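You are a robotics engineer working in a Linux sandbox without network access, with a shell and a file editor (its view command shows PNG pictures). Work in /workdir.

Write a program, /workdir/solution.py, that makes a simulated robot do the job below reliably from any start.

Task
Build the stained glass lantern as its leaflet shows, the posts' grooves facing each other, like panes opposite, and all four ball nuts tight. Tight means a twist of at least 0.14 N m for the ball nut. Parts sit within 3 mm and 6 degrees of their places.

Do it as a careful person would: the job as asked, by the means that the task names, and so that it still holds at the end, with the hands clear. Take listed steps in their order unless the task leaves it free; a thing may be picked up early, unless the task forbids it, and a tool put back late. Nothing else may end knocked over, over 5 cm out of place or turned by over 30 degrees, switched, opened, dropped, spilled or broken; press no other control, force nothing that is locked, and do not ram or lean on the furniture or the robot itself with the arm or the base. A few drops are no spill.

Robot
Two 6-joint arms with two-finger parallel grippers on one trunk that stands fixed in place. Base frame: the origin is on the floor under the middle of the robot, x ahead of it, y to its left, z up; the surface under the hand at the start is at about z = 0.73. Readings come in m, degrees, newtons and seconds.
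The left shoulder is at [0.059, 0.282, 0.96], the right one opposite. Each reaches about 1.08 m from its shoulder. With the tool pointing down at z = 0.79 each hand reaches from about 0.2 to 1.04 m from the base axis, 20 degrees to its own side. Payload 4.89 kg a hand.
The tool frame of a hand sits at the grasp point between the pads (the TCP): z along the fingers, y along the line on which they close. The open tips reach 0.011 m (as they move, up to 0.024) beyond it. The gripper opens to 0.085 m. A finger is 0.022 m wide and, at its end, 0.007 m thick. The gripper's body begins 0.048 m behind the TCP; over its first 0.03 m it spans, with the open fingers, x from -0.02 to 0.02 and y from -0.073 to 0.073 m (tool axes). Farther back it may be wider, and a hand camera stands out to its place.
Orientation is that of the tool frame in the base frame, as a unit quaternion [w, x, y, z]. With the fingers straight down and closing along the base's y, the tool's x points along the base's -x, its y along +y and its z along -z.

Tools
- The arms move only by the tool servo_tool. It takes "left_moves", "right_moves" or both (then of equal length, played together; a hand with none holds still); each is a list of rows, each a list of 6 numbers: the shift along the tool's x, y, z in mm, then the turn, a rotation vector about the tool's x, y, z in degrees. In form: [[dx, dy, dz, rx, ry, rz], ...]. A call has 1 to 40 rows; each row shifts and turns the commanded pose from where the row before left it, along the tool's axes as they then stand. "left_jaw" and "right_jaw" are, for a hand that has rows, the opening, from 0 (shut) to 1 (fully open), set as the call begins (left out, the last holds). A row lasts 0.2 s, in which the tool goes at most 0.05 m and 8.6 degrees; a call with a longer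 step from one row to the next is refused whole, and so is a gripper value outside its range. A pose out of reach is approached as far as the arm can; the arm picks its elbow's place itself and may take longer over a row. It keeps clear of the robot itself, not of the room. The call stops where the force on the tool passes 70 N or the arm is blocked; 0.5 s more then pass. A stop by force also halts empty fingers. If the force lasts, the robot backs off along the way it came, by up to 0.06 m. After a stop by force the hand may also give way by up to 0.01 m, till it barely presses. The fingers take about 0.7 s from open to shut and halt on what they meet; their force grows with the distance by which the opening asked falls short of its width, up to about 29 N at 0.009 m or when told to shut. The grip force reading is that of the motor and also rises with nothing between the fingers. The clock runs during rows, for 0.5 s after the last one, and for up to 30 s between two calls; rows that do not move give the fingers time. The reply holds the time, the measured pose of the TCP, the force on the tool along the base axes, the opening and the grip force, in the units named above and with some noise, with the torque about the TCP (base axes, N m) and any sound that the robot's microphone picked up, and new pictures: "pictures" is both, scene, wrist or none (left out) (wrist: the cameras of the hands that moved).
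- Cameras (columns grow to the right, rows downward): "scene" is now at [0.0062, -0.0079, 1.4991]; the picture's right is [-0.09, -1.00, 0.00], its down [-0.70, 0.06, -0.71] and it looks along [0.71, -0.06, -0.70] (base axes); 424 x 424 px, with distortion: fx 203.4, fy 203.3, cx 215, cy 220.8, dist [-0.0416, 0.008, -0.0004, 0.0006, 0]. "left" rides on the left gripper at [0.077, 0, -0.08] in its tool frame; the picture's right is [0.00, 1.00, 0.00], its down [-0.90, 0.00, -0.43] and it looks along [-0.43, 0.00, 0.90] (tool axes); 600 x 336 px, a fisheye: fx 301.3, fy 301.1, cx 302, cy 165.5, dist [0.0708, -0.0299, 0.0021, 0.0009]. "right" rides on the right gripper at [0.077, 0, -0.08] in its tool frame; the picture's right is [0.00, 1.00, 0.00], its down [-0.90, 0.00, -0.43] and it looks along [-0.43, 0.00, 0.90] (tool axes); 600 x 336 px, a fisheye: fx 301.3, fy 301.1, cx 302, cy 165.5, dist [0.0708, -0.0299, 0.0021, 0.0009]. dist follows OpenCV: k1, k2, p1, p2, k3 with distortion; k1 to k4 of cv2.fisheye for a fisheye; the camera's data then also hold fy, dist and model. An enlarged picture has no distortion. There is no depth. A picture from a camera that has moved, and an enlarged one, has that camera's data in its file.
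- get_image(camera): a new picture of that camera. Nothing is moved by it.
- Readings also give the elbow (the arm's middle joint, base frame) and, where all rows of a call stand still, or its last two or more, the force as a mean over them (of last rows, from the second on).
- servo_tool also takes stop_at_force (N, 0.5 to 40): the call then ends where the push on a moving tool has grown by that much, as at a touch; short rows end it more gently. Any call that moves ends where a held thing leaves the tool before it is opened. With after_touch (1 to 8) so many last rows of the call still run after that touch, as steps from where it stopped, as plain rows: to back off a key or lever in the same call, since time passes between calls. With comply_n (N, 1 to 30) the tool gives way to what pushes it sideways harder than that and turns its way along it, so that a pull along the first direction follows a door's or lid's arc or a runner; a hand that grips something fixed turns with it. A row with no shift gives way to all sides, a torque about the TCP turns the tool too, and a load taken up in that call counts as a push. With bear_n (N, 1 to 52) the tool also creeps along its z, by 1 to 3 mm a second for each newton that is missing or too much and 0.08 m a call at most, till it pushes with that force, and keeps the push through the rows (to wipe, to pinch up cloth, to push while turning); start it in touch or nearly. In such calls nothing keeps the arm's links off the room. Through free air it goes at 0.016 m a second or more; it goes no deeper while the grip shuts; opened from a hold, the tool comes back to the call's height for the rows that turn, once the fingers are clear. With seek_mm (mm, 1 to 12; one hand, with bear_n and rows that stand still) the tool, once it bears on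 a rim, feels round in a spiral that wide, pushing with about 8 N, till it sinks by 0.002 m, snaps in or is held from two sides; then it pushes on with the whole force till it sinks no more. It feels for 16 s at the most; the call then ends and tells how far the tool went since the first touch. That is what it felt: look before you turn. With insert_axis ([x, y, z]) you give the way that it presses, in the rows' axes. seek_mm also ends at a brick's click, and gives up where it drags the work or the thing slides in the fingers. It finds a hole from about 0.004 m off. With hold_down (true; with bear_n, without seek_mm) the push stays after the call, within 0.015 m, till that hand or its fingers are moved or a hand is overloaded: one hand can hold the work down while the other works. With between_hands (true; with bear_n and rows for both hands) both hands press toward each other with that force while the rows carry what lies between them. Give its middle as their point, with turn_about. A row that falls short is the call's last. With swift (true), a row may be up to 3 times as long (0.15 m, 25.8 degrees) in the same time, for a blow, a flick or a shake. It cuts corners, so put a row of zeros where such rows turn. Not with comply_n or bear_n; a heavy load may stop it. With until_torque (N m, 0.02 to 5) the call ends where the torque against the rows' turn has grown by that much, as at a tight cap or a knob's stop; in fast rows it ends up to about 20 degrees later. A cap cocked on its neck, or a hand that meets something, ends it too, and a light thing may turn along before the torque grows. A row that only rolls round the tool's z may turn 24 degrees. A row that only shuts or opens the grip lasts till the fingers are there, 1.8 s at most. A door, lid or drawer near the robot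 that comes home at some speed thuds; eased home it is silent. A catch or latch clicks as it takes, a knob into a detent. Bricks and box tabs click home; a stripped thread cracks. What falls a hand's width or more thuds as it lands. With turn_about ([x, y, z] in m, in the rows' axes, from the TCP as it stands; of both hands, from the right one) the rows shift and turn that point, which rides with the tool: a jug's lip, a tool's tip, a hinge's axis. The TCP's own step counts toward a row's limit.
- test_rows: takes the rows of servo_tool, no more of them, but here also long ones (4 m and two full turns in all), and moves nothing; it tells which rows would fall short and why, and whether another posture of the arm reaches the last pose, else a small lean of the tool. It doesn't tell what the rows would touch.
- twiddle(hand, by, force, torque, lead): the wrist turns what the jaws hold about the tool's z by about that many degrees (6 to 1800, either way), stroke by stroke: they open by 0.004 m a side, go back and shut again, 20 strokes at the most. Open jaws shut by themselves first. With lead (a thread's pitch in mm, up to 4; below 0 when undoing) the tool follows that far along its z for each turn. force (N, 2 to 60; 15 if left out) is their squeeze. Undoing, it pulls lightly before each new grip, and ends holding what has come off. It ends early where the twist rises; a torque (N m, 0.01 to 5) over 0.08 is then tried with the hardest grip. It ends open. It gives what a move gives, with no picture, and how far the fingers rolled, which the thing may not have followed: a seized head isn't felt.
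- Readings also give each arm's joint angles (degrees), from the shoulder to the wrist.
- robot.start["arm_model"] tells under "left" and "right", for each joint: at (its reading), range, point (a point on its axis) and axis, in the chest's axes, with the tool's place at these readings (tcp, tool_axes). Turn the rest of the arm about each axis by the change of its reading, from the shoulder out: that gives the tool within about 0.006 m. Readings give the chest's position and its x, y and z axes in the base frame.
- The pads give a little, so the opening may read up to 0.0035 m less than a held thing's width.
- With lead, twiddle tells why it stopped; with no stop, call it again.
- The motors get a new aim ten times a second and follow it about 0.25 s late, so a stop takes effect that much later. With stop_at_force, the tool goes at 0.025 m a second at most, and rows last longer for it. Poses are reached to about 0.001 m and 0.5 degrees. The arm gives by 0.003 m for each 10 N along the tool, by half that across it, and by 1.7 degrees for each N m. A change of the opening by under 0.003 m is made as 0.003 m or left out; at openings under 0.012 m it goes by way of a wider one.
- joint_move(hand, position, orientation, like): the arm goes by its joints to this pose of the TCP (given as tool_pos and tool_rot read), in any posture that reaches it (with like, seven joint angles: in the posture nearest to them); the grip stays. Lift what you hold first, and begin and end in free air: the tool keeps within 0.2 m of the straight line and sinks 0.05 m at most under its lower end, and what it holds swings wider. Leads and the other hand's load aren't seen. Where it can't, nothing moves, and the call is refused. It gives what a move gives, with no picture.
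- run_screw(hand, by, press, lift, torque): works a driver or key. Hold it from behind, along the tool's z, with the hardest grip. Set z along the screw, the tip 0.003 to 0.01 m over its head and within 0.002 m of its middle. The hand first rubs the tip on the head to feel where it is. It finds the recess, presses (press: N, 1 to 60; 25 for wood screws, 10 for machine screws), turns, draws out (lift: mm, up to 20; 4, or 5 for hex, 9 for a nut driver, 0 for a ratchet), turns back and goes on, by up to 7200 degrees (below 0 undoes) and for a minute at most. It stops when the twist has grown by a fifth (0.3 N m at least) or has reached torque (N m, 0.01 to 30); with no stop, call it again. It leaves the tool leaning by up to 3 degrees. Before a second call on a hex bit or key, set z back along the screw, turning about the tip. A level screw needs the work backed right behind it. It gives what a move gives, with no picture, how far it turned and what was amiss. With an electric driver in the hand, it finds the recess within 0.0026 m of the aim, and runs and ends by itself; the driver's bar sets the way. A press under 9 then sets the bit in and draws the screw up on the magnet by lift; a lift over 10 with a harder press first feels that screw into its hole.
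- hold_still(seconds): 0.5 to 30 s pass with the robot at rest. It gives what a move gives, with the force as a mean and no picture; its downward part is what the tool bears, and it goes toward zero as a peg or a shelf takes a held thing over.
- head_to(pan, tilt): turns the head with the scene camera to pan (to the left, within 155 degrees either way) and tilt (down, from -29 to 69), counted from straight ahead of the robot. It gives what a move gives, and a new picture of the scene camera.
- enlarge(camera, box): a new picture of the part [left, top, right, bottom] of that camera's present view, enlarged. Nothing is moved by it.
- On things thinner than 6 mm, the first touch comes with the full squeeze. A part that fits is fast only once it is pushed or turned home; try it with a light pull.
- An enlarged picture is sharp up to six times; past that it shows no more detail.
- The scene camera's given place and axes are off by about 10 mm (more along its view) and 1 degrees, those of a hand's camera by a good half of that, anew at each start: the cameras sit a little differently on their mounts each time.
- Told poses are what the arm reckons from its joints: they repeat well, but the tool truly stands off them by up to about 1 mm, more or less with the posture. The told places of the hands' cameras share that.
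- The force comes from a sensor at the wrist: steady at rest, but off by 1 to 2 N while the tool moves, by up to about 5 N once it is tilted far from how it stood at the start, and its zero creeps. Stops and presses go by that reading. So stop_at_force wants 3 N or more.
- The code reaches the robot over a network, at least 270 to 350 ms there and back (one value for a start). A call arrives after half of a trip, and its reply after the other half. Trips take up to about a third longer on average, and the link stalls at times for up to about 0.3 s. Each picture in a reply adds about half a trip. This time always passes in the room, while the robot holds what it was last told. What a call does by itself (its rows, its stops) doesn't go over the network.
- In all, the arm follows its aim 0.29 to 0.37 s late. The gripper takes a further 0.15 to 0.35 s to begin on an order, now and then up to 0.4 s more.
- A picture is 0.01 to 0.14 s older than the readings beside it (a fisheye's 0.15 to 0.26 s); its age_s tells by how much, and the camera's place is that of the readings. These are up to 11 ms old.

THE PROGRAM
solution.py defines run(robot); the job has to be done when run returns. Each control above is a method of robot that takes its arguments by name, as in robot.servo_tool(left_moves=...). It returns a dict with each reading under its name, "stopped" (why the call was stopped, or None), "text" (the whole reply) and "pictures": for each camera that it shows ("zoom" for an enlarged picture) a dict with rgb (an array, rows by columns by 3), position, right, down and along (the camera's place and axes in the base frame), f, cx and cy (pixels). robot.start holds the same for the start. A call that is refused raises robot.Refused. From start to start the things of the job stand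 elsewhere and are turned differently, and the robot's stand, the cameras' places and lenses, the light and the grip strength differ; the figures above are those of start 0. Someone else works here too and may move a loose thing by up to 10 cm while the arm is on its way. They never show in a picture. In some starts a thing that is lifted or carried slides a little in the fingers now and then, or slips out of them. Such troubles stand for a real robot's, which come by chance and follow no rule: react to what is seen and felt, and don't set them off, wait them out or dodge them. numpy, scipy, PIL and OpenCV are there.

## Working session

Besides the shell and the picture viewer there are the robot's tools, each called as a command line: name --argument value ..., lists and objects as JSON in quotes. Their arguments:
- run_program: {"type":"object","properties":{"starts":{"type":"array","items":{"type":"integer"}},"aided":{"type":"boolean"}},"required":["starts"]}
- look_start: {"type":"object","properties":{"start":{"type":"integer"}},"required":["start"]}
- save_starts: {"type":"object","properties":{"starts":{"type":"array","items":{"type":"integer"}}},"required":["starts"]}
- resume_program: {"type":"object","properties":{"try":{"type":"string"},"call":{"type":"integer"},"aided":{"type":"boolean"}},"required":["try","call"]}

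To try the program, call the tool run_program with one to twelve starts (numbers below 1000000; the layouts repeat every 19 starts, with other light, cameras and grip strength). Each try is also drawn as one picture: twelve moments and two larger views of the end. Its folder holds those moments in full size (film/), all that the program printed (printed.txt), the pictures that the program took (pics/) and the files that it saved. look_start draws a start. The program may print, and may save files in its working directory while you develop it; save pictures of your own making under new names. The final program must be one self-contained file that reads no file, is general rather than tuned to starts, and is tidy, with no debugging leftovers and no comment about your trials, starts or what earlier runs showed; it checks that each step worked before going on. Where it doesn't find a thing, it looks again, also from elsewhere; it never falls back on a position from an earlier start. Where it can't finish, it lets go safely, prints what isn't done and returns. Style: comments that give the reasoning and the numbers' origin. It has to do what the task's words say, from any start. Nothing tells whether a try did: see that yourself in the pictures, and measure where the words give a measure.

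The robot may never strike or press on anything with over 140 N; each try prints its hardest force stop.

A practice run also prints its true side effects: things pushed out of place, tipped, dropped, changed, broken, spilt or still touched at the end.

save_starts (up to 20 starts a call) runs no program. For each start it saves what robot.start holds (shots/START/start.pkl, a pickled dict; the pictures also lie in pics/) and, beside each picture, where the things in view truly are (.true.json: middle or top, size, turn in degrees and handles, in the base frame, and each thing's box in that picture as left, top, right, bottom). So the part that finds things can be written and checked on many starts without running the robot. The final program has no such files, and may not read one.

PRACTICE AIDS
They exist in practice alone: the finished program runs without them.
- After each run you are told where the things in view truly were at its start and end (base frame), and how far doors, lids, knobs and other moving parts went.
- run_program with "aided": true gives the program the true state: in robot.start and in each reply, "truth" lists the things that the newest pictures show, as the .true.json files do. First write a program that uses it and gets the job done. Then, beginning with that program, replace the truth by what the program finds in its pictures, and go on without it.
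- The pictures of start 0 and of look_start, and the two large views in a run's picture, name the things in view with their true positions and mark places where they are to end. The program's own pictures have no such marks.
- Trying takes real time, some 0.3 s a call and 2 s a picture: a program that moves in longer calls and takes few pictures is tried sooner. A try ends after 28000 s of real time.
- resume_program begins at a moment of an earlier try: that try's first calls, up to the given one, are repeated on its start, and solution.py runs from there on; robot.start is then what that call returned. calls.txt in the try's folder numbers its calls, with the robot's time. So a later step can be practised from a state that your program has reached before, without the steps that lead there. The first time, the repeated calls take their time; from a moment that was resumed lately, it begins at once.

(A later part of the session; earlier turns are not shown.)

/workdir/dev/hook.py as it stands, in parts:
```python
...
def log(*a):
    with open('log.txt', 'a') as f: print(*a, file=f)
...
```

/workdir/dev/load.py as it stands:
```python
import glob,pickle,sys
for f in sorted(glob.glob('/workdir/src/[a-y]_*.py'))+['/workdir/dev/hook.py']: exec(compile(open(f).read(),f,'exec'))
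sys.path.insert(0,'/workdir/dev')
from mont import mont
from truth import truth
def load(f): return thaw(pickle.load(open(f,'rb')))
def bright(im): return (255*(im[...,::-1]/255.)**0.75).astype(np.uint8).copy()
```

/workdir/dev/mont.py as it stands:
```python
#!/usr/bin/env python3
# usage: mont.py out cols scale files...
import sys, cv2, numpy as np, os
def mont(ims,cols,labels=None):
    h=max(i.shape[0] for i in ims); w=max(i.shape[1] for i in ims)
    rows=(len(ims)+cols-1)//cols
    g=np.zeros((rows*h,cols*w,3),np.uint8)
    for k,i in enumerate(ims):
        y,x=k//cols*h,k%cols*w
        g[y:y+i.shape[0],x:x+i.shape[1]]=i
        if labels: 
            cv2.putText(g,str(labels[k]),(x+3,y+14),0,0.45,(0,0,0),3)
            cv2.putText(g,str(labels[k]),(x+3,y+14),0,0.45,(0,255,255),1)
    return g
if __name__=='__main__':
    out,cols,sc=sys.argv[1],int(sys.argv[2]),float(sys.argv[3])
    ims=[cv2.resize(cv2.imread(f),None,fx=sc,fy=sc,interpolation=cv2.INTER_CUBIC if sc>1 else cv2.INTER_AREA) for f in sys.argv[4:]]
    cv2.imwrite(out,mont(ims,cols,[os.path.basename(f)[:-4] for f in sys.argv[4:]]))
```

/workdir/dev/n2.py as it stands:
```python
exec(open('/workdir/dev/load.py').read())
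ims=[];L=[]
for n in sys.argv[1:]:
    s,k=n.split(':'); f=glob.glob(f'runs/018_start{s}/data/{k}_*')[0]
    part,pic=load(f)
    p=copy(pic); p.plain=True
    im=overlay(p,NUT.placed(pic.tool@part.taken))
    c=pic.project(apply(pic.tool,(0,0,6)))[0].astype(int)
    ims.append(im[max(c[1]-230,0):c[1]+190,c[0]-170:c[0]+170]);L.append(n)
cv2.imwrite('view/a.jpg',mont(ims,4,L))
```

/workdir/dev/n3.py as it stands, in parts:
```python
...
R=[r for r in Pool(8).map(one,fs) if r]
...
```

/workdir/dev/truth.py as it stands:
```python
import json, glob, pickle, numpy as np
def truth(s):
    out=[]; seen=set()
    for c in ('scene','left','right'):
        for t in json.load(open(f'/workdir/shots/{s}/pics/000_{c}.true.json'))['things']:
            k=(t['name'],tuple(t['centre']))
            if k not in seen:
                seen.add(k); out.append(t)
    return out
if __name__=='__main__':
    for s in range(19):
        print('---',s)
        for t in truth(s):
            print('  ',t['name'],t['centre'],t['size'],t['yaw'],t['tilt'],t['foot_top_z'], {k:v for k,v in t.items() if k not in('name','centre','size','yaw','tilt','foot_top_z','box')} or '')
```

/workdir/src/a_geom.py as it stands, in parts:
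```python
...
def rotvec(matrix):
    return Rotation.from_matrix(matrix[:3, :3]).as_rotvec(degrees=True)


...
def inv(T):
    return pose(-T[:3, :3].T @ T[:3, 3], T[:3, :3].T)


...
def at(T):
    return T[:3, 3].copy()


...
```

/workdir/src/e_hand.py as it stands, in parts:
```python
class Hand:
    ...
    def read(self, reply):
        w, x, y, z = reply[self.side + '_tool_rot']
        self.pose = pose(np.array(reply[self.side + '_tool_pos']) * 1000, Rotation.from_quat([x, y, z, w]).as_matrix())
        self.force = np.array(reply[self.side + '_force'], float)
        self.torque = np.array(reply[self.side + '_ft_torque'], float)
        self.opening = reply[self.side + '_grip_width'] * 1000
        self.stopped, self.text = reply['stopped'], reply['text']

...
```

run_program --starts '[38,39,40,41,46,52,54,48,42,44]'

```text
start 38: the program ran to its end; ended at 2391 s after 828 calls; force stops 0; side effects: none; picture: runs/019_start38/film.png
truly, at the start (base frame, m): lantern base middle [0.717, -0.031, 0.805], turned -94.0 degrees; candle dish middle [0.539, -0.066, 0.736], turned 128.0 degrees; tea light middle [0.866, 0.027, 0.738], turned -75.0 degrees; grooved corner post middle [0.602, 0.22, 0.795], turned -177.0 degrees; grooved corner post middle [0.604, 0.176, 0.795], turned 93.0 degrees; grooved corner post middle [0.607, 0.132, 0.795], turned -87.0 degrees; grooved corner post middle [0.609, 0.088, 0.795], turned 93.0 degrees; tulip pane middle [0.732, 0.229, 0.794], turned -177.0 degrees; diamond pane middle [0.739, 0.097, 0.794], turned -177.0 degrees; tulip pane middle [0.734, 0.185, 0.794], turned -177.0 degrees; diamond pane middle [0.736, 0.141, 0.794], turned -177.0 degrees; top frame middle [0.84, -0.194, 0.756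], turned 87.0 degrees; lantern roof middle [0.698, -0.445, 0.756], turned -158.0 degrees; ball nut middle [0.623, -0.256, 0.74], turned 161.0 degrees; ball nut middle [0.921, -0.243, 0.74], turned -114.0 degrees; ball nut middle [0.921, -0.089, 0.74], turned -9.0 degrees
truly, at the end (base frame, m): lantern base middle [0.717, -0.032, 0.805], turned -94.0 degrees; candle dish middle [0.717, -0.032, 0.758], turned 168.0 degrees; tea light middle [0.716, -0.032, 0.763], turned -139.0 degrees; grooved corner post middle [0.765, 0.01, 0.807], turned 176.0 degrees; grooved corner post middle [0.759, -0.08, 0.807], turned 86.0 degrees; grooved corner post middle [0.675, 0.016, 0.807], turned -94.0 degrees; grooved corner post middle [0.669, -0.074, 0.807], turned -3.0 degrees; tulip pane middle [0.72, 0.013, 0.806], turned 176.0 degrees; diamond pane middle [0.762, -0.036, 0.806], turned -94.0 degrees; tulip pane middle [0.714, -0.076, 0.806], turned 176.0 degrees; diamond pane middle [0.672, -0.029, 0.806], turned 86.0 degrees; top frame middle [0.717, -0.032, 0.866], turned 86.0 degrees; lantern roof middle [0.717, -0.031, 0.89], turned -94.0 degrees; ball nut middle [0.764, 0.01, 0.882], turned 23.0 degrees; ball nut middle [0.759, -0.079, 0.882], turned 33.0 degrees; ball nut middle [0.675, 0.016, 0.882], turned -168.0 degrees
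light: the light is no longer where it was
The lantern is built, and all four nuts are tight.

start 39: the program ran to its end; ended at 2497 s after 1083 calls; force stops 0; side effects: none; picture: runs/019_start39/film.png
truly, at the start (base frame, m): lantern base middle [0.707, -0.034, 0.805], turned 153.0 degrees; candle dish middle [0.548, -0.415, 0.736], turned 57.0 degrees; tea light middle [0.443, -0.09, 0.738], turned -102.0 degrees; grooved corner post middle [0.6, 0.265, 0.795], turned -170.0 degrees; grooved corner post middle [0.608, 0.221, 0.795], turned 100.0 degrees; grooved corner post middle [0.615, 0.178, 0.795], turned -80.0 degrees; grooved corner post middle [0.623, 0.135, 0.795], turned 100.0 degrees; tulip pane middle [0.728, 0.289, 0.794], turned -170.0 degrees; diamond pane middle [0.751, 0.159, 0.794], turned -170.0 degrees; tulip pane middle [0.735, 0.246, 0.794], turned -170.0 degrees; diamond pane middle [0.743, 0.202, 0.794], turned -170.0 degrees; top frame middle [0.733, -0.207, 0.756], turned 90.0 degrees; lantern roof middle [0.525, -0.226, 0.765], turned 53.0 degrees; ball nut middle [0.56, -0.004, 0.74], turned -64.0 degrees; ball nut middle [0.482, -0.308, 0.74], turned -127.0 degrees; ball nut middle [0.67, -0.368, 0.74], turned -106.0 degrees
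truly, at the end (base frame, m): lantern base middle [0.707, -0.034, 0.805], turned 153.0 degrees; tea light middle [0.707, -0.034, 0.763], turned -100.0 degrees; grooved corner post middle [0.767, -0.014, 0.807], turned 154.0 degrees; grooved corner post middle [0.726, -0.095, 0.807], turned 64.0 degrees; grooved corner post middle [0.687, 0.027, 0.807], turned -117.0 degrees; grooved corner post middle [0.646, -0.054, 0.807], turned -25.0 degrees; tulip pane middle [0.666, -0.013, 0.806], turned -117.0 degrees; diamond pane middle [0.479, 0.128, 0.732], turned -159.0 degrees; tulip pane middle [0.746, -0.054, 0.806], turned -117.0 degrees; diamond pane middle [0.726, 0.006, 0.806], turned -27.0 degrees; top frame middle [0.733, -0.207, 0.756], turned 90.0 degrees; lantern roof middle [0.525, -0.226, 0.765], turned 53.0 degrees; ball nut middle [0.376, 0.058, 0.742], turned 144.0 degrees; ball nut middle [0.482, -0.308, 0.74], turned -127.0 degrees; ball nut middle [0.67, -0.368, 0.74], turned -106.0 degrees; ball nut middle [0.736, -0.381, 0.74], turned -26.0 degrees
pane 4: the pane 4 does not come to lie well
pane 4: the pane 4 does not come to lie well
pane 4: the pane 4 does not come to lie well
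pane 4: the pane 4 does not come to lie well
pane 4: the pane 4 does not come to lie well
pane 4: the pane 4 does not come to lie well
pane 4: the pane 4 does not come to lie well
Stopped: the pane 4 could not be built in.
Not built in: pane 4, frame, nut 1, nut 2, nut 3, nut 4, roof.

start 40: the program ran to its end; ended at 2050 s after 865 calls; force stops 1, the hardest at 70 N; side effects: none; picture: runs/019_start40/film.png
truly, at the start (base frame, m): lantern base middle [0.534, -0.122, 0.805], turned -84.0 degrees; candle dish middle [0.58, -0.536, 0.736], turned 161.0 degrees; tea light middle [0.391, -0.3, 0.738], turned -142.0 degrees; grooved corner post middle [0.486, 0.158, 0.795], turned -168.0 degrees; grooved corner post middle [0.495, 0.115, 0.795], turned 102.0 degrees; grooved corner post middle [0.505, 0.073, 0.795], turned -78.0 degrees; grooved corner post middle [0.514, 0.03, 0.795], turned 102.0 degrees; tulip pane middle [0.612, 0.188, 0.794], turned -168.0 degrees; diamond pane middle [0.641, 0.059, 0.794], turned -168.0 degrees; tulip pane middle [0.622, 0.145, 0.794], turned -168.0 degrees; diamond pane middle [0.631, 0.102, 0.794], turned -168.0 degrees; top frame middle [0.633, -0.307, 0.756], turned 90.0 degrees; lantern roof middle [0.424, -0.401, 0.764], turned -37.0 degrees; ball nut middle [0.664, -0.216, 0.74], turned -31.0 degrees; ball nut middle [0.73, -0.211, 0.74], turned -14.0 degrees; ball nut middle [0.408, -0.225, 0.74], turned 34.0 degrees
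truly, at the end (base frame, m): lantern base middle [0.534, -0.121, 0.805], turned -84.0 degrees; candle dish middle [0.534, -0.121, 0.758], turned -159.0 degrees; tea light middle [0.535, -0.121, 0.763], turned -138.0 degrees; grooved corner post middle [0.574, -0.072, 0.807], turned -173.0 degrees; grooved corner post middle [0.584, -0.161, 0.807], turned 97.0 degrees; grooved corner post middle [0.485, -0.082, 0.807], turned -83.0 degrees; grooved corner post middle [0.494, -0.171, 0.807], turned 6.0 degrees; tulip pane middle [0.359, 0.081, 0.732], turned 20.0 degrees; diamond pane middle [0.49, -0.126, 0.806], turned -84.0 degrees; tulip pane middle [0.529, -0.077, 0.806], turned -174.0 degrees; diamond pane middle [0.58, -0.116, 0.806], turned -84.0 degrees; top frame middle [0.633, -0.307, 0.756], turned 90.0 degrees; lantern roof middle [0.424, -0.401, 0.764], turned -37.0 degrees; ball nut middle [0.67, -0.153, 0.739], turned 24.0 degrees; ball nut middle [0.73, -0.211, 0.74], turned -14.0 degrees; ball nut middle [0.312, -0.049, 0.742], turned -87.0 degrees
nut 4: the fingers missed the nut 4
pane 1: the pane 1 does not come to lie well
pane 1: the pane 1 does not come to lie well
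pane 1: the pane 1 does not come to lie well
pane 1: the pane 1 does not come to lie well
pane 1: the pane 1 does not come to lie well
pane 1: the pane 1 does not come to lie well
pane 1: it slipped out of the fingers
Stopped: the pane 1 could not be built in.
Not built in: pane 1, frame, nut 1, nut 2, nut 3, nut 4, roof.

start 41: the program ran to its end; ended at 3900 s after 1597 calls; force stops 0; side effects: none; picture: runs/019_start41/film.png
truly, at the start (base frame, m): lantern base middle [0.84, -0.022, 0.805], turned -94.0 degrees; candle dish middle [0.721, -0.311, 0.742], turned -134.0 degrees; tea light middle [0.813, -0.131, 0.745], turned -114.0 degrees; grooved corner post middle [0.722, 0.287, 0.795], turned 177.0 degrees; grooved corner post middle [0.719, 0.243, 0.795], turned 87.0 degrees; grooved corner post middle [0.717, 0.199, 0.795], turned -93.0 degrees; grooved corner post middle [0.714, 0.155, 0.795], turned 87.0 degrees; tulip pane middle [0.852, 0.282, 0.794], turned 177.0 degrees; diamond pane middle [0.844, 0.15, 0.794], turned 177.0 degrees; tulip pane middle [0.849, 0.238, 0.794], turned 177.0 degrees; diamond pane middle [0.847, 0.194, 0.794], turned 177.0 degrees; top frame middle [0.933, -0.207, 0.756], turned 90.0 degrees; lantern roof middle [0.758, -0.434, 0.756], turned 36.0 degrees; ball nut middle [0.954, -0.403, 0.74], turned -17.0 degrees; ball nut middle [0.968, -0.364, 0.74], turned -101.0 degrees; ball nut middle [0.949, -0.031, 0.74], turned 77.0 degrees
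truly, at the end (base frame, m): lantern base middle [0.774, 0.017, 0.805], turned -82.0 degrees; candle dish middle [0.774, 0.017, 0.758], turned -122.0 degrees; tea light middle [0.774, 0.018, 0.763], turned -70.0 degrees; grooved corner post middle [0.812, 0.068, 0.807], turned -171.0 degrees; grooved corner post middle [0.736, -0.033, 0.807], turned 8.0 degrees; grooved corner post middle [0.723, 0.055, 0.807], turned -80.0 degrees; grooved corner post middle [0.825, -0.021, 0.807], turned 98.0 degrees; tulip pane middle [0.768, 0.062, 0.806], turned -172.0 degrees; diamond pane middle [0.73, 0.011, 0.806], turned 98.0 degrees; tulip pane middle [0.78, -0.027, 0.806], turned -172.0 degrees; diamond pane middle [0.819, 0.023, 0.806], turned 98.0 degrees; top frame middle [0.775, 0.018, 0.866], turned 98.0 degrees; lantern roof middle [0.775, 0.018, 0.89], turned 98.0 degrees; ball nut middle [0.736, -0.034, 0.882], turned 57.0 degrees; ball nut middle [0.723, 0.055, 0.882], turned -5.0 degrees; ball nut middle [0.812, 0.069, 0.882], turned 171.0 degrees
nut 1: the nut 1 does not go in
nut 4: the nut 4 does not go in
The lantern is built, and all four nuts are tight.

start 46: the program ran to its end; ended at 2851 s after 1285 calls; force stops 0; side effects: none; picture: runs/019_start46/film.png
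truly, at the start (base frame, m): lantern base middle [0.833, -0.019, 0.805], turned 82.0 degrees; candle dish middle [0.68, -0.08, 0.736], turned 140.0 degrees; tea light middle [0.866, -0.343, 0.748], turned -62.0 degrees; grooved corner post middle [0.692, 0.268, 0.795], turned -175.0 degrees; grooved corner post middle [0.695, 0.224, 0.795], turned 95.0 degrees; grooved corner post middle [0.699, 0.18, 0.795], turned -85.0 degrees; grooved corner post middle [0.702, 0.136, 0.795], turned 95.0 degrees; tulip pane middle [0.821, 0.28, 0.794], turned -175.0 degrees; diamond pane middle [0.832, 0.148, 0.794], turned -175.0 degrees; tulip pane middle [0.825, 0.236, 0.794], turned -175.0 degrees; diamond pane middle [0.828, 0.192, 0.794], turned -175.0 degrees; top frame middle [0.851, -0.207, 0.756], turned 92.0 degrees; lantern roof middle [0.519, -0.313, 0.756], turned 41.0 degrees; ball nut middle [0.752, -0.189, 0.75], turned -172.0 degrees; ball nut middle [0.69, 0.016, 0.74], turned -155.0 degrees; ball nut middle [0.571, -0.073, 0.74], turned -102.0 degrees
truly, at the end (base frame, m): lantern base middle [0.759, 0.019, 0.805], turned 113.0 degrees; candle dish middle [0.759, 0.018, 0.758], turned -175.0 degrees; tea light middle [0.759, 0.018, 0.763], turned -58.0 degrees; grooved corner post middle [0.783, 0.078, 0.807], turned -156.0 degrees; grooved corner post middle [0.818, -0.006, 0.807], turned 112.0 degrees; grooved corner post middle [0.7, 0.043, 0.807], turned -66.0 degrees; grooved corner post middle [0.735, -0.041, 0.807], turned 23.0 degrees; tulip pane middle [0.742, 0.06, 0.806], turned -157.0 degrees; diamond pane middle [0.718, 0.001, 0.806], turned -68.0 degrees; tulip pane middle [0.777, -0.023, 0.806], turned -157.0 degrees; diamond pane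 middle [0.801, 0.037, 0.806], turned -67.0 degrees; top frame middle [0.76, 0.018, 0.866], turned 113.0 degrees; lantern roof middle [0.519, -0.313, 0.756], turned 41.0 degrees; ball nut middle [0.452, -0.086, 0.742], turned 46.0 degrees; ball nut middle [0.5, 0.13, 0.742], turned -54.0 degrees; ball nut middle [0.548, -0.134, 0.742], turned -57.0 degrees
post 1: the post 1 sticks on its way down
nut 1: the nut 1 has slid too far in the fingers
nut 1: the nut 1 has slid too far in the fingers
nut 2: the nut 2 has slid too far in the fingers
nut 2: the nut 2 has slid too far in the fingers
nut 3: the nut 3 has slid too far in the fingers
nut 3: the nut 3 has slid too far in the fingers
nut 4: the nut 4 has slid too far in the fingers
nut 4: the nut 4 has slid too far in the fingers
nut 1: the nut 1 has slid too far in the fingers
nut 1: the nut 1 has slid too far in the fingers
nut 2: the nut 2 has slid too far in the fingers
nut 2: the nut 2 has slid too far in the fingers
nut 3: the nut 3 has slid too far in the fingers
nut 3: the nut 3 has slid too far in the fingers
nut 4: the nut 4 has slid too far in the fingers
nut 4: the nut 4 has slid too far in the fingers
nut 1: the nut 1 has slid too far in the fingers
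nut 1: the nut 1 has slid too far in the fingers
nut 2: the nut 2 has slid too far in the fingers
nut 2: the nut 2 has slid too far in the fingers
nut 3: the nut 3 has slid too far in the fingers
nut 3: the nut 3 has slid too far in the fingers
nut 4: the nut 4 has slid too far in the fingers
nut 4: the nut 4 has slid too far in the fingers
nut 1: the nut 1 has slid too far in the fingers
Stopped: the nut 1 could not be built in.
Not built in: nut 1, nut 2, nut 3, nut 4, roof.

start 52: the program ran to its end; ended at 2346 s after 821 calls; force stops 0; side effects: none; picture: runs/019_start52/film.png
truly, at the start (base frame, m): lantern base middle [0.623, -0.115, 0.805], turned -86.0 degrees; candle dish middle [0.466, -0.173, 0.736], turned -80.0 degrees; tea light middle [0.409, -0.388, 0.738], turned 152.0 degrees; grooved corner post middle [0.441, 0.142, 0.795], turned 180.0 degrees; grooved corner post middle [0.441, 0.098, 0.795], turned 90.0 degrees; grooved corner post middle [0.441, 0.054, 0.795], turned -90.0 degrees; grooved corner post middle [0.441, 0.01, 0.795], turned 90.0 degrees; tulip pane middle [0.571, 0.144, 0.794], turned 180.0 degrees; diamond pane middle [0.571, 0.012, 0.794], turned 180.0 degrees; tulip pane middle [0.571, 0.1, 0.794], turned 180.0 degrees; diamond pane middle [0.571, 0.056, 0.794], turned 180.0 degrees; top frame middle [0.692, -0.313, 0.756], turned 88.0 degrees; lantern roof middle [0.382, -0.287, 0.756], turned -176.0 degrees; ball nut middle [0.577, -0.49, 0.74], turned 39.0 degrees; ball nut middle [0.752, -0.17, 0.74], turned 67.0 degrees; ball nut middle [0.468, -0.43, 0.74], turned -74.0 degrees
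truly, at the end (base frame, m): lantern base middle [0.622, -0.115, 0.805], turned -86.0 degrees; candle dish middle [0.621, -0.116, 0.758], turned -92.0 degrees; tea light middle [0.622, -0.115, 0.763], turned 156.0 degrees; grooved corner post middle [0.664, -0.067, 0.807], turned -176.0 degrees; grooved corner post middle [0.67, -0.157, 0.807], turned 95.0 degrees; grooved corner post middle [0.573, -0.074, 0.807], turned -86.0 degrees; grooved corner post middle [0.58, -0.164, 0.807], turned 4.0 degrees; tulip pane middle [0.618, -0.07, 0.806], turned -176.0 degrees; diamond pane middle [0.667, -0.111, 0.806], turned -86.0 degrees; tulip pane middle [0.624, -0.161, 0.806], turned -175.0 degrees; diamond pane middle [0.576, -0.118, 0.806], turned 94.0 degrees; top frame middle [0.621, -0.115, 0.866], turned 94.0 degrees; lantern roof middle [0.62, -0.115, 0.89], turned -176.0 degrees; ball nut middle [0.67, -0.157, 0.882], turned -122.0 degrees; ball nut middle [0.663, -0.067, 0.882], turned -98.0 degrees; ball nut middle [0.58, -0.163, 0.882], turned -108.0 degrees
The lantern is built, and all four nuts are tight.

start 54: the program ran to its end; ended at 2807 s after 970 calls; force stops 0; side effects: none; picture: runs/019_start54/film.png
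truly, at the start (base frame, m): lantern base middle [0.516, -0.033, 0.805], turned 165.0 degrees; candle dish middle [0.683, -0.417, 0.736], turned 141.0 degrees; tea light middle [0.575, -0.285, 0.748], turned -42.0 degrees; grooved corner post middle [0.602, 0.309, 0.795], turned 159.0 degrees; grooved corner post middle [0.586, 0.268, 0.795], turned 69.0 degrees; grooved corner post middle [0.57, 0.227, 0.795], turned -111.0 degrees; grooved corner post middle [0.554, 0.186, 0.795], turned 69.0 degrees; tulip pane middle [0.724, 0.263, 0.794], turned 159.0 degrees; diamond pane middle [0.676, 0.14, 0.794], turned 159.0 degrees; tulip pane middle [0.708, 0.222, 0.794], turned 159.0 degrees; diamond pane middle [0.692, 0.181, 0.794], turned 159.0 degrees; top frame middle [0.733, -0.207, 0.756], turned 90.0 degrees; lantern roof middle [0.533, -0.411, 0.756], turned 163.0 degrees; ball nut middle [0.698, -0.101, 0.74], turned -77.0 degrees; ball nut middle [0.763, -0.095, 0.74], turned -49.0 degrees; ball nut middle [0.471, -0.206, 0.74], turned -142.0 degrees
truly, at the end (base frame, m): lantern base middle [0.515, -0.033, 0.805], turned 165.0 degrees; candle dish middle [0.515, -0.033, 0.758], turned 142.0 degrees; tea light middle [0.516, -0.033, 0.763], turned -42.0 degrees; grooved corner post middle [0.57, -0.001, 0.807], turned 163.0 degrees; grooved corner post middle [0.547, -0.089, 0.807], turned 76.0 degrees; grooved corner post middle [0.483, 0.022, 0.807], turned -104.0 degrees; grooved corner post middle [0.46, -0.065, 0.807], turned -19.0 degrees; tulip pane middle [0.558, -0.044, 0.806], turned 75.0 degrees; diamond pane middle [0.503, -0.078, 0.806], turned -15.0 degrees; tulip pane middle [0.472, -0.021, 0.806], turned 75.0 degrees; diamond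 pane middle [0.527, 0.01, 0.806], turned -15.0 degrees; top frame middle [0.516, -0.032, 0.866], turned 75.0 degrees; lantern roof middle [0.515, -0.032, 0.89], turned -106.0 degrees; ball nut middle [0.547, -0.088, 0.882], turned 11.0 degrees; ball nut middle [0.57, -0.002, 0.882], turned -71.0 degrees; ball nut middle [0.484, 0.022, 0.882], turned 22.0 degrees
The lantern is built, and all four nuts are tight.

start 48: the program ran to its end; ended at 2714 s after 1015 calls; force stops 0; side effects: none; picture: runs/019_start48/film.png
truly, at the start (base frame, m): lantern base middle [0.704, -0.019, 0.805], turned 91.0 degrees; candle dish middle [0.706, -0.263, 0.746], turned -79.0 degrees; tea light middle [0.563, -0.003, 0.738], turned -172.0 degrees; grooved corner post middle [0.614, 0.273, 0.795], turned 175.0 degrees; grooved corner post middle [0.61, 0.229, 0.795], turned 85.0 degrees; grooved corner post middle [0.606, 0.186, 0.795], turned -95.0 degrees; grooved corner post middle [0.602, 0.142, 0.795], turned 85.0 degrees; tulip pane middle [0.744, 0.264, 0.794], turned 175.0 degrees; diamond pane middle [0.732, 0.132, 0.794], turned 175.0 degrees; tulip pane middle [0.74, 0.22, 0.794], turned 175.0 degrees; diamond pane middle [0.736, 0.176, 0.794], turned 175.0 degrees; top frame middle [0.834, -0.179, 0.756], turned 91.0 degrees; lantern roof middle [0.663, -0.393, 0.756], turned -6.0 degrees; ball nut middle [0.603, -0.278, 0.74], turned 178.0 degrees; ball nut middle [0.896, -0.293, 0.75], turned -72.0 degrees; ball nut middle [0.568, -0.116, 0.74], turned -178.0 degrees
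truly, at the end (base frame, m): lantern base middle [0.703, -0.02, 0.805], turned 91.0 degrees; candle dish middle [0.703, -0.02, 0.758], turned -21.0 degrees; tea light middle [0.703, -0.02, 0.763], turned -172.0 degrees; grooved corner post middle [0.748, 0.025, 0.807], turned 180.0 degrees; grooved corner post middle [0.749, -0.064, 0.807], turned 94.0 degrees; grooved corner post middle [0.658, 0.024, 0.807], turned -89.0 degrees; grooved corner post middle [0.658, -0.065, 0.807], turned 0.0 degrees; tulip pane middle [0.703, 0.024, 0.806], turned -180.0 degrees; diamond pane middle [0.658, -0.02, 0.806], turned 90.0 degrees; tulip pane middle [0.704, -0.065, 0.806], turned -179.0 degrees; diamond pane middle [0.747, -0.019, 0.806], turned 90.0 degrees; top frame middle [0.703, -0.02, 0.866], turned 90.0 degrees; lantern roof middle [0.703, -0.02, 0.89], turned 1.0 degrees; ball nut middle [0.659, -0.065, 0.882], turned 48.0 degrees; ball nut middle [0.748, -0.065, 0.882], turned 16.0 degrees; ball nut middle [0.748, 0.025, 0.882], turned -101.0 degrees
The lantern is built, and all four nuts are tight.

start 42: the program ran to its end; ended at 4330 s after 2233 calls; force stops 0; side effects: none; picture: runs/019_start42/film.png
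truly, at the start (base frame, m): lantern base middle [0.605, -0.073, 0.805], turned -4.0 degrees; candle dish middle [0.614, -0.26, 0.746], turned -60.0 degrees; tea light middle [0.821, -0.448, 0.738], turned -68.0 degrees; grooved corner post middle [0.539, 0.221, 0.795], turned 174.0 degrees; grooved corner post middle [0.535, 0.177, 0.795], turned 84.0 degrees; grooved corner post middle [0.53, 0.134, 0.795], turned -96.0 degrees; grooved corner post middle [0.526, 0.09, 0.795], turned 84.0 degrees; tulip pane middle [0.669, 0.21, 0.794], turned 174.0 degrees; diamond pane middle [0.656, 0.079, 0.794], turned 174.0 degrees; tulip pane middle [0.664, 0.166, 0.794], turned 174.0 degrees; diamond pane middle [0.66, 0.122, 0.794], turned 174.0 degrees; top frame middle [0.74, -0.239, 0.756], turned 92.0 degrees; lantern roof middle [0.383, -0.169, 0.756], turned -115.0 degrees; ball nut middle [0.576, -0.401, 0.739], turned -46.0 degrees; ball nut middle [0.758, -0.36, 0.75], turned -69.0 degrees; ball nut middle [0.567, -0.189, 0.75], turned -163.0 degrees
truly, at the end (base frame, m): lantern base middle [0.57, -0.008, 0.805], turned -1.0 degrees; candle dish middle [0.569, -0.008, 0.758], turned -3.0 degrees; tea light middle [0.568, -0.008, 0.763], turned -37.0 degrees; grooved corner post middle [0.615, 0.035, 0.807], turned 178.0 degrees; grooved corner post middle [0.613, -0.054, 0.807], turned 89.0 degrees; grooved corner post middle [0.525, 0.038, 0.807], turned -92.0 degrees; grooved corner post middle [0.523, -0.052, 0.807], turned 2.0 degrees; tulip pane middle [0.57, 0.037, 0.806], turned 179.0 degrees; diamond pane middle [0.523, -0.008, 0.806], turned 89.0 degrees; tulip pane middle [0.568, -0.053, 0.806], turned 179.0 degrees; diamond pane middle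 [0.613, -0.009, 0.806], turned 89.0 degrees; top frame middle [0.569, -0.008, 0.866], turned 88.0 degrees; lantern roof middle [0.383, -0.169, 0.756], turned -115.0 degrees; ball nut middle [0.405, 0.08, 0.742], turned 128.0 degrees; ball nut middle [0.333, -0.041, 0.742], turned 113.0 degrees; ball nut middle [0.333, 0.057, 0.742], turned -166.0 degrees
nut 1: the nut 1 has slid too far in the fingers
nut 1: the nut 1 has slid too far in the fingers
nut 2: the base was not found
nut 2: the base was not found
nut 3: the base was not found
nut 3: the base was not found
nut 4: the base was not found
nut 4: the base was not found
nut 1: the nut 1 was not recognised
nut 1: the nut 1 was not recognised
nut 2: the base was not found
nut 2: the base was not found
nut 3: the base was not found
nut 3: the base was not found
nut 4: the base was not found
nut 4: the base was not found
nut 1: the nut 1 was not recognised
nut 1: the nut 1 was not recognised
nut 2: the base was not found
nut 2: the base was not found
nut 3: the base was not found
nut 3: the base was not found
nut 4: the base was not found
nut 4: the base was not found
nut 1: the nut 1 was not recognised
Stopped: the nut 1 could not be built in.
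Not built in: nut 1, nut 2, nut 3, nut 4, roof.

start 44: the program ran to its end; ended at 2694 s after 1040 calls; force stops 0; side effects: none; picture: runs/019_start44/film.png
truly, at the start (base frame, m): lantern base middle [0.627, -0.077, 0.805], turned 82.0 degrees; candle dish middle [0.554, -0.278, 0.746], turned 42.0 degrees; tea light middle [0.505, -0.03, 0.738], turned 34.0 degrees; grooved corner post middle [0.604, 0.247, 0.795], turned 162.0 degrees; grooved corner post middle [0.59, 0.206, 0.795], turned 72.0 degrees; grooved corner post middle [0.576, 0.164, 0.795], turned -108.0 degrees; grooved corner post middle [0.562, 0.122, 0.795], turned 72.0 degrees; tulip pane middle [0.728, 0.208, 0.794], turned 162.0 degrees; diamond pane middle [0.686, 0.083, 0.794], turned 162.0 degrees; tulip pane middle [0.714, 0.166, 0.794], turned 162.0 degrees; diamond pane middle [0.7, 0.124, 0.794], turned 162.0 degrees; top frame middle [0.723, -0.289, 0.756], turned 100.0 degrees; lantern roof middle [0.68, -0.456, 0.764], turned -118.0 degrees; ball nut middle [0.802, -0.413, 0.75], turned -123.0 degrees; ball nut middle [0.738, -0.157, 0.74], turned 104.0 degrees; ball nut middle [0.466, -0.364, 0.74], turned -143.0 degrees
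truly, at the end (base frame, m): lantern base middle [0.626, -0.077, 0.805], turned 82.0 degrees; candle dish middle [0.626, -0.077, 0.758], turned 31.0 degrees; tea light middle [0.626, -0.078, 0.763], turned 56.0 degrees; grooved corner post middle [0.677, -0.039, 0.807], turned 173.0 degrees; grooved corner post middle [0.664, -0.128, 0.807], turned 84.0 degrees; grooved corner post middle [0.588, -0.026, 0.807], turned -98.0 degrees; grooved corner post middle [0.575, -0.116, 0.807], turned -8.0 degrees; tulip pane middle [0.67, -0.083, 0.806], turned 82.0 degrees; diamond pane middle [0.62, -0.122, 0.806], turned 172.0 degrees; tulip pane middle [0.581, -0.071, 0.806], turned 82.0 degrees; diamond pane middle [0.632, -0.033, 0.806], turned 172.0 degrees; top frame middle [0.625, -0.078, 0.866], turned 82.0 degrees; lantern roof middle [0.625, -0.078, 0.89], turned -98.0 degrees; ball nut middle [0.575, -0.115, 0.882], turned -107.0 degrees; ball nut middle [0.588, -0.026, 0.882], turned -106.0 degrees; ball nut middle [0.664, -0.128, 0.882], turned 71.0 degrees
nut 3: it slipped out of the fingers
nut 4: the nut 4 has slid too far in the fingers
roof: it slipped out of the fingers
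The lantern is built, and all four nuts are tight.
```

```bash
cd /workdir; for s in 46 42; do echo == $s; awk '/##### nut/{f=1} f' runs/019_start$s/log.txt | grep -E "held nut|TROUBLE|lantern|on_rod|sink|close_on" | cut -c1-125 | head -11; done; for s in 38 52 54 48 44 41; do echo -n "$s: "; awk '/##### nut/{f=1} /##### roof/{f=0} f' runs/019_start$s/log.txt | awk '/^ sink/{match($0,/\[[^]]*\]/); split(substr($0,RSTART+1,RLENGTH-2),a," "); printf "%.1f ",a[3]} /^ on_rod/{printf "%s ",substr($0,8)} /^ sits/{printf "| "}'; echo; done
```

```text
== 46
 close_on #637 nut 1 tool [568.  -72.7 758.4] yaw -112.96 tilt 146.99 held [-0.98  0.    0.27] F [-1.3 -1.5  0.6] T [ 100. -1
 held nut 1 q 0.84 [ 0.14 -0.16 -0.78] [-0.07 -0.07 -0.14] open 20.1
 close_on #653 nut 1 tool [ 524.  -132.5  757. ] yaw -98.76 tilt 179.84 held [-0.13  0.   -0.19] F [-0.3 -0.2  0.3] T [ 20. -
 held nut 1 q 0.88 [-2.47 -0.15 -0.3 ] [ 0.04 -0.8  -0.09] open 19.5
 lantern q 0.91 [ 1.33 -0.95 -0.7 ] [0.19 0.19 0.14]
 held nut 1 q 0.82 [ 0.05 -0.02 -0.03] [ 0.01  0.11 -0.04] open 19.5
TROUBLE nut 1 the nut 1 has slid too far in the fingers [732.2 -38.6 922.8] yaw -177.02 tilt 179.38
 close_on #681 nut 1 tool [ 525.4 -136.   757.9] yaw -80.67 tilt 179.51 held [-0.14  0.    0.53] F [-0.6 -0.6  0.4] T [ 70. -
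 held nut 1 q 0.83 [-2.53 -0.23  0.14] [ 0.44 -0.37  0.21] open 19.5
 lantern q 0.91 [ 0.79 -0.53 -0.28] [ 0.08  0.02 -0.02]
 held nut 1 q 0.76 [ 0.09 -0.03 -0.08] [0.06 0.07 0.07] open 19.5
== 42
 close_on #532 nut 1 tool [ 812.3 -119.   758.2] yaw 147.73 tilt 157.76 held [-0.29  0.    0.6 ] F [ 0.2 -0.5 -0.3] T [  0.  
 held nut 1 q 0.75 [ 0.02  0.   -0.03] [ 0.06 -0.23 -0.15] open 20.1
 close_on #552 nut 1 tool [431.2   9.1 756. ] yaw -159.72 tilt 179.54 held [ 0.34  0.   -0.01] F [0.5 0.3 0.8] T [-50.  60.  
 held nut 1 q 0.78 [-1.86  0.04  2.97] [ 0.36  4.6  -0.08] open 19.5
 lantern q 0.90 [-0.46 -0.1  -0.98] [0.1  0.12 0.08]
 held nut 1 q 0.75 [ 0.11  0.02 -0.14] [ 0.14  0.04 -0.07] open 19.5
 held nut 1 q 0.74 [-0.1  -0.    0.16] [-0.04 -0.03  0.02] open 19.5
 lantern q 0.91 [0.02 0.13 0.02] [ 0.04  0.09 -0.11]
 sink #570 to 1.0 [ 0.42 -0.39  7.25] [ 0.2  -0.46 -0.25] F [0.  0.3 1.3] T [-70.  10. -10.] open 19.5 STOP
 on_rod [0.29 0.13]
 sink #585 to 1.0 [ 0.26 -1.37  7.62] [-0.34 -0.24 -0.26] F [0.4 0.1 0.9] T [  0.  40. -20.] open 19.5 STOP
38: 6.5  [-0.75  2.02] 6.3  [-4.05 -0.79] | 6.0  [-3.44  2.59] | 6.3  [-3.99 -0.43] | 6.9  [-5.12  0.07] | 
52: 6.5  [-1.49  2.47] | 5.9  [-2.61  0.43] | 7.8  [-2.67 -1.41] 8.9  [1.06 1.23] 4.6  [-0.61  1.53] 9.2 9.2 4.8  [-3.3   0.23] | 8.1  [-2.05  0.35] 10.4 5.9  [0.92 4.14] | 
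54: 6.0  [-1.19  0.42] 5.8  [1.99 1.68] 5.9  [-4.58  1.23] | 4.9  [-3.35 -1.16] 8.9  [ 0.33 -0.03] 8.6  [-2.38  0.64] | 9.8 11.2 6.5  [0.46 2.88] 10.8 6.6  [-3.21  1.73] | 9.6 10.1 5.6  [-5.59 -2.83] 10.2 10.3 9.2 10.0 5.7  [-5.09 -0.29] | 
48: 5.8  [-4.44 -4.31] 9.0 6.1  [-2.71  0.23] 10.6 6.2  [-6.03 -3.22] 10.4 10.1 5.8  [-3.41 -0.64] 10.3 10.2 10.3 10.3 10.1 10.3 10.1 5.8  [-3.27 -0.24] | 6.2  [-2.31 -0.26] 6.3  [-3.56 -0.47] | 7.1  [-3.15 -1.39] 11.3 7.0  [-3.27  0.12] | 6.2  [-5.05 -0.41] | 
44: 6.4  [-3.95 -0.49] | 10.7 10.8 10.9 6.3  [-2.45  1.19] | 10.6 10.9 10.7 10.8 10.8 6.3  [-4.48 -1.94] 10.6 10.7 6.2  [-4.35 -0.08] | 9.8 9.8 9.8 6.6  [-3.53  2.37] | 
41: 10.4 10.3 9.5 6.8  [-0.67 -0.28] 6.9  [-0.3  -0.77] 6.8  [-0.18 -0.17] 6.8  [-0.2  -0.18] 6.8  [ 0.01 -0.27] 6.7  [-0.53 -0.22] 7.0  [ 0.33 -0.17] 6.9  [-0.47 -0.36] 6.5  [-0.5 -0.2] 6.8  [-1.04 -0.34] 6.7  [-0.32 -0.13] 6.9  [0.09 0.13] 6.5  [-0.57 -0.56] 6.5  [ 0.05 -0.04] 6.6  [-0.64 -0.54] 6.6  [-0.69 -0.41] 9.9 9.7 9.7 10.0 5.5  [-8.66 -3.99] | 4.2  [-3.98 -2.81] 7.8  [1.38 1.69] 3.2  [-0.06 -0.28] 8.0  [0.32 2.47] 4.5  [-4.75 -0.17] | 6.2  [0.81 1.79] 6.6  [-1.42  1.43] 10.7 10.7 6.2  [-3.92  0.54] | 7.6  [-2.15 -0.92] 7.6  [-2.97 -1.12] 7.7  [-2.61 -0.19] 7.3  [-4.65 -5.06] 7.3  [-2.94 -1.43] 11.4 11.8 10.8 11.7 11.7 11.8 11.9 7.2  [-0.54  2.12] 11.8 11.9 7.1  [-2.23 -0.48] 11.8 11.8 11.8 11.4 6.7  [-4.73 -1.03] | 
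```

```bash
cd /workdir && cat > dev/n10.py <<'E'
exec(open('/workdir/dev/load.py').read())
import re
vec=lambda s:[np.array(v.split(),float) for v in re.findall(r'\[([-0-9. e]+)\]',s)]
for s in sys.argv[2:]:
    d=f'runs/{sys.argv[1]}_start{s}'; H=sorted(glob.glob(d+'/data/*_h_nut*'),key=lambda f:int(f.split('/')[-1].split('_')[0])); k=-1; out=[]; seen=set()
    for l in open(d+'/log.txt'):
        if l.startswith(' held nut'): k+=1; dv=vec(l); q=float(l.split()[4])
        if l.startswith('#####'): first=True
        if l.startswith(' sink') and k>=0 and 'to 1.0' in l:
            D=vec(l)[0]; F=vec(l)[2]
            if D[2]<7.3 and first:
                part,pic=load(H[k]); R=part.held[:3,:3]; first=False
                f=pic.tool[:3,:3].T@F
                out.append('held %s turn %.1f entry %s h%.1f'%(np.round(at(part.held)+dv[0],1),rotvec(part.held@inv(part.taken))[1],np.round((R@D)[:2],1),D[2]))
    print(s,*out,sep='\n   ')
E
python dev/n10.py 019 38 52 54 48 44 41; sed -i 's/018_start/019_start/' dev/n2.py; ls runs/019_start46/data | grep h_nut | sed -n '5,8p' | tr '\n' ' ';  ls runs/019_start42/data | grep h_nut | sed -n '2,8p' | tr '\n' ' '; ls runs/019_start41/data | grep h_nut | sed -n '2,10p' | tr '\n' ' '
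```

```text
38
   held [-0.  -0.2 25.5] turn -0.2 entry [0.6 0. ] h6.5
   held [-0.4 -0.2 25.9] turn -0.3 entry [0.6 0.3] h6.0
   held [-0.5 -0.2 26.5] turn -0.5 entry [0.5 0.4] h6.3
   held [-0.1 -0.2 25. ] turn -0.4 entry [-0.6  0.1] h6.9
52
   held [-0.4  0.1 25. ] turn -0.4 entry [-0.   0.2] h6.5
   held [-0.4  0.  26.2] turn -0.2 entry [-0.3 -0.2] h5.9
   held [-1.   0.3 26.7] turn 0.0 entry [-1.1  0.9] h4.6
   held [-0.4  0.  26.1] turn -0.3 entry [-0.5  1.1] h5.9
54
   held [-0.6  0.4 25.8] turn -0.4 entry [ 0.6 -0.3] h6.0
   held [-1.   0.4 27.4] turn -0.4 entry [-0.1  0.7] h4.9
   held [-0.3  0.2 26. ] turn -0.5 entry [ 1.  -0.5] h6.5
   held [-0.4  0.3 25.9] turn -0.3 entry [-1.3  0.6] h5.6
48
   held [ 0.  -0.1 25.3] turn -0.2 entry [-0.4  0.3] h5.8
   held [-0.1 -0.1 26. ] turn -0.3 entry [ 0.2 -0.1] h6.2
   held [-0.2 -0.  31.3] turn -0.5 entry [0.3 0.8] h7.1
   held [-0.2  0.  25.4] turn -0.5 entry [-0.5 -0.2] h6.2
44
   held [-0.7 -0.  26.3] turn -0.3 entry [0.1 0.6] h6.4
   held [-0.1  0.2 26.1] turn -0.3 entry [1. 1.] h6.3
   held [ 0.2  0.2 25.9] turn -0.4 entry [-1.2 -0.5] h6.3
   held [-0.4  0.1 25.4] turn -0.4 entry [-0.3  0.8] h6.6
41
   held [-1.4  0.  28.8] turn -0.7 entry [ 1.3 -0.6] h6.8
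   held [-0.9  0.1 25.6] turn -0.4 entry [-1.9 -0.5] h5.5
   held [-1.5 -0.  29.1] turn -0.5 entry [-0.2 -0.8] h4.2
   held [-0.3  0.2 26. ] turn -0.3 entry [0.9 0.5] h6.2
   held [-0.6  0.1 26.4] turn -0.4 entry [-0.4 -0.1] h7.2
   held [-0.2  0.1 25.9] turn -0.4 entry [-0.7 -0.6] h6.7
138_h_nut1.pkl 141_h_nut1.pkl 143_h_nut1.pkl 146_h_nut2.pkl 112_h_nut1.pkl 115_h_nut1.pkl 117_h_nut1.pkl 118_h_nut1.pkl 120_h_nut1.pkl 121_h_nut1.pkl 123_h_nut1.pkl 116_h_nut1.pkl 119_h_nut1.pkl 121_h_nut1.pkl 122_h_nut1.pkl 124_h_nut1.pkl 125_h_nut1.pkl 127_h_nut1.pkl 128_h_nut1.pkl 130_h_nut1.pkl 
```

```bash
cd /workdir && python dev/n2.py 46:138 46:146 42:115 42:118 41:119 41:122 44:$(ls runs/019_start44/data | grep h_nut2 | sed -n 3p | cut -c1-3) 38:$(ls runs/019_start38/data | grep h_nut2 | sed -n 3p | cut -c1-3); grep calib runs/019_start{46,42,41,44,38}/log.txt | cut -c1-110
```

```text
runs/019_start46/log.txt:calib [-0.96  5.23 -8.13 -0.15 -0.53 -0.04 -5.8  -3.67  1.8  -0.08  0.02  2.32] [0.95
runs/019_start46/log.txt:calib [-3.85  9.43  0.23  0.36 -0.07 -0.03  1.16 -1.96  0.78  0.05  0.01  0.41] [0.94
runs/019_start42/log.txt:calib [-0.85 -0.31  4.84  0.2  -0.09 -0.15 -2.69  0.38  0.94 -0.04 -0.01 -4.08] [0.93
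runs/019_start42/log.txt:calib [ 1.27 -6.95 -1.85 -0.17  0.12  0.24  0.15  0.13  0.06  0.04  0.03  0.06] [0.96
runs/019_start41/log.txt:calib [-1.15 -2.45  3.48 -0.42  0.52  0.16  0.42 -1.97  1.47 -0.04  0.    0.74] [0.93
runs/019_start41/log.txt:calib [ 1.31  5.17 14.29 -0.16 -0.29  0.39  0.43  0.33 -0.28  0.07 -0.09 -0.25] [0.94
runs/019_start44/log.txt:calib [ 1.13 -6.43  5.08 -0.03 -0.1  -0.12  3.25 -3.35  0.55  0.06  0.07  1.87] [0.95
runs/019_start44/log.txt:calib [ 4.94  2.94  1.56 -0.62 -0.    0.43  1.09 -0.28  0.01  0.02 -0.09  0.15] [0.93
runs/019_start38/log.txt:calib [-1.62 -4.39 -6.06  0.59  0.8   0.06 -9.17 -3.58  1.22 -0.    0.01 -4.08] [0.95
runs/019_start38/log.txt:calib [-11.65   2.81  11.59   0.03   0.26   0.14   0.84   1.35  -0.7    0.12  -0.08  
```

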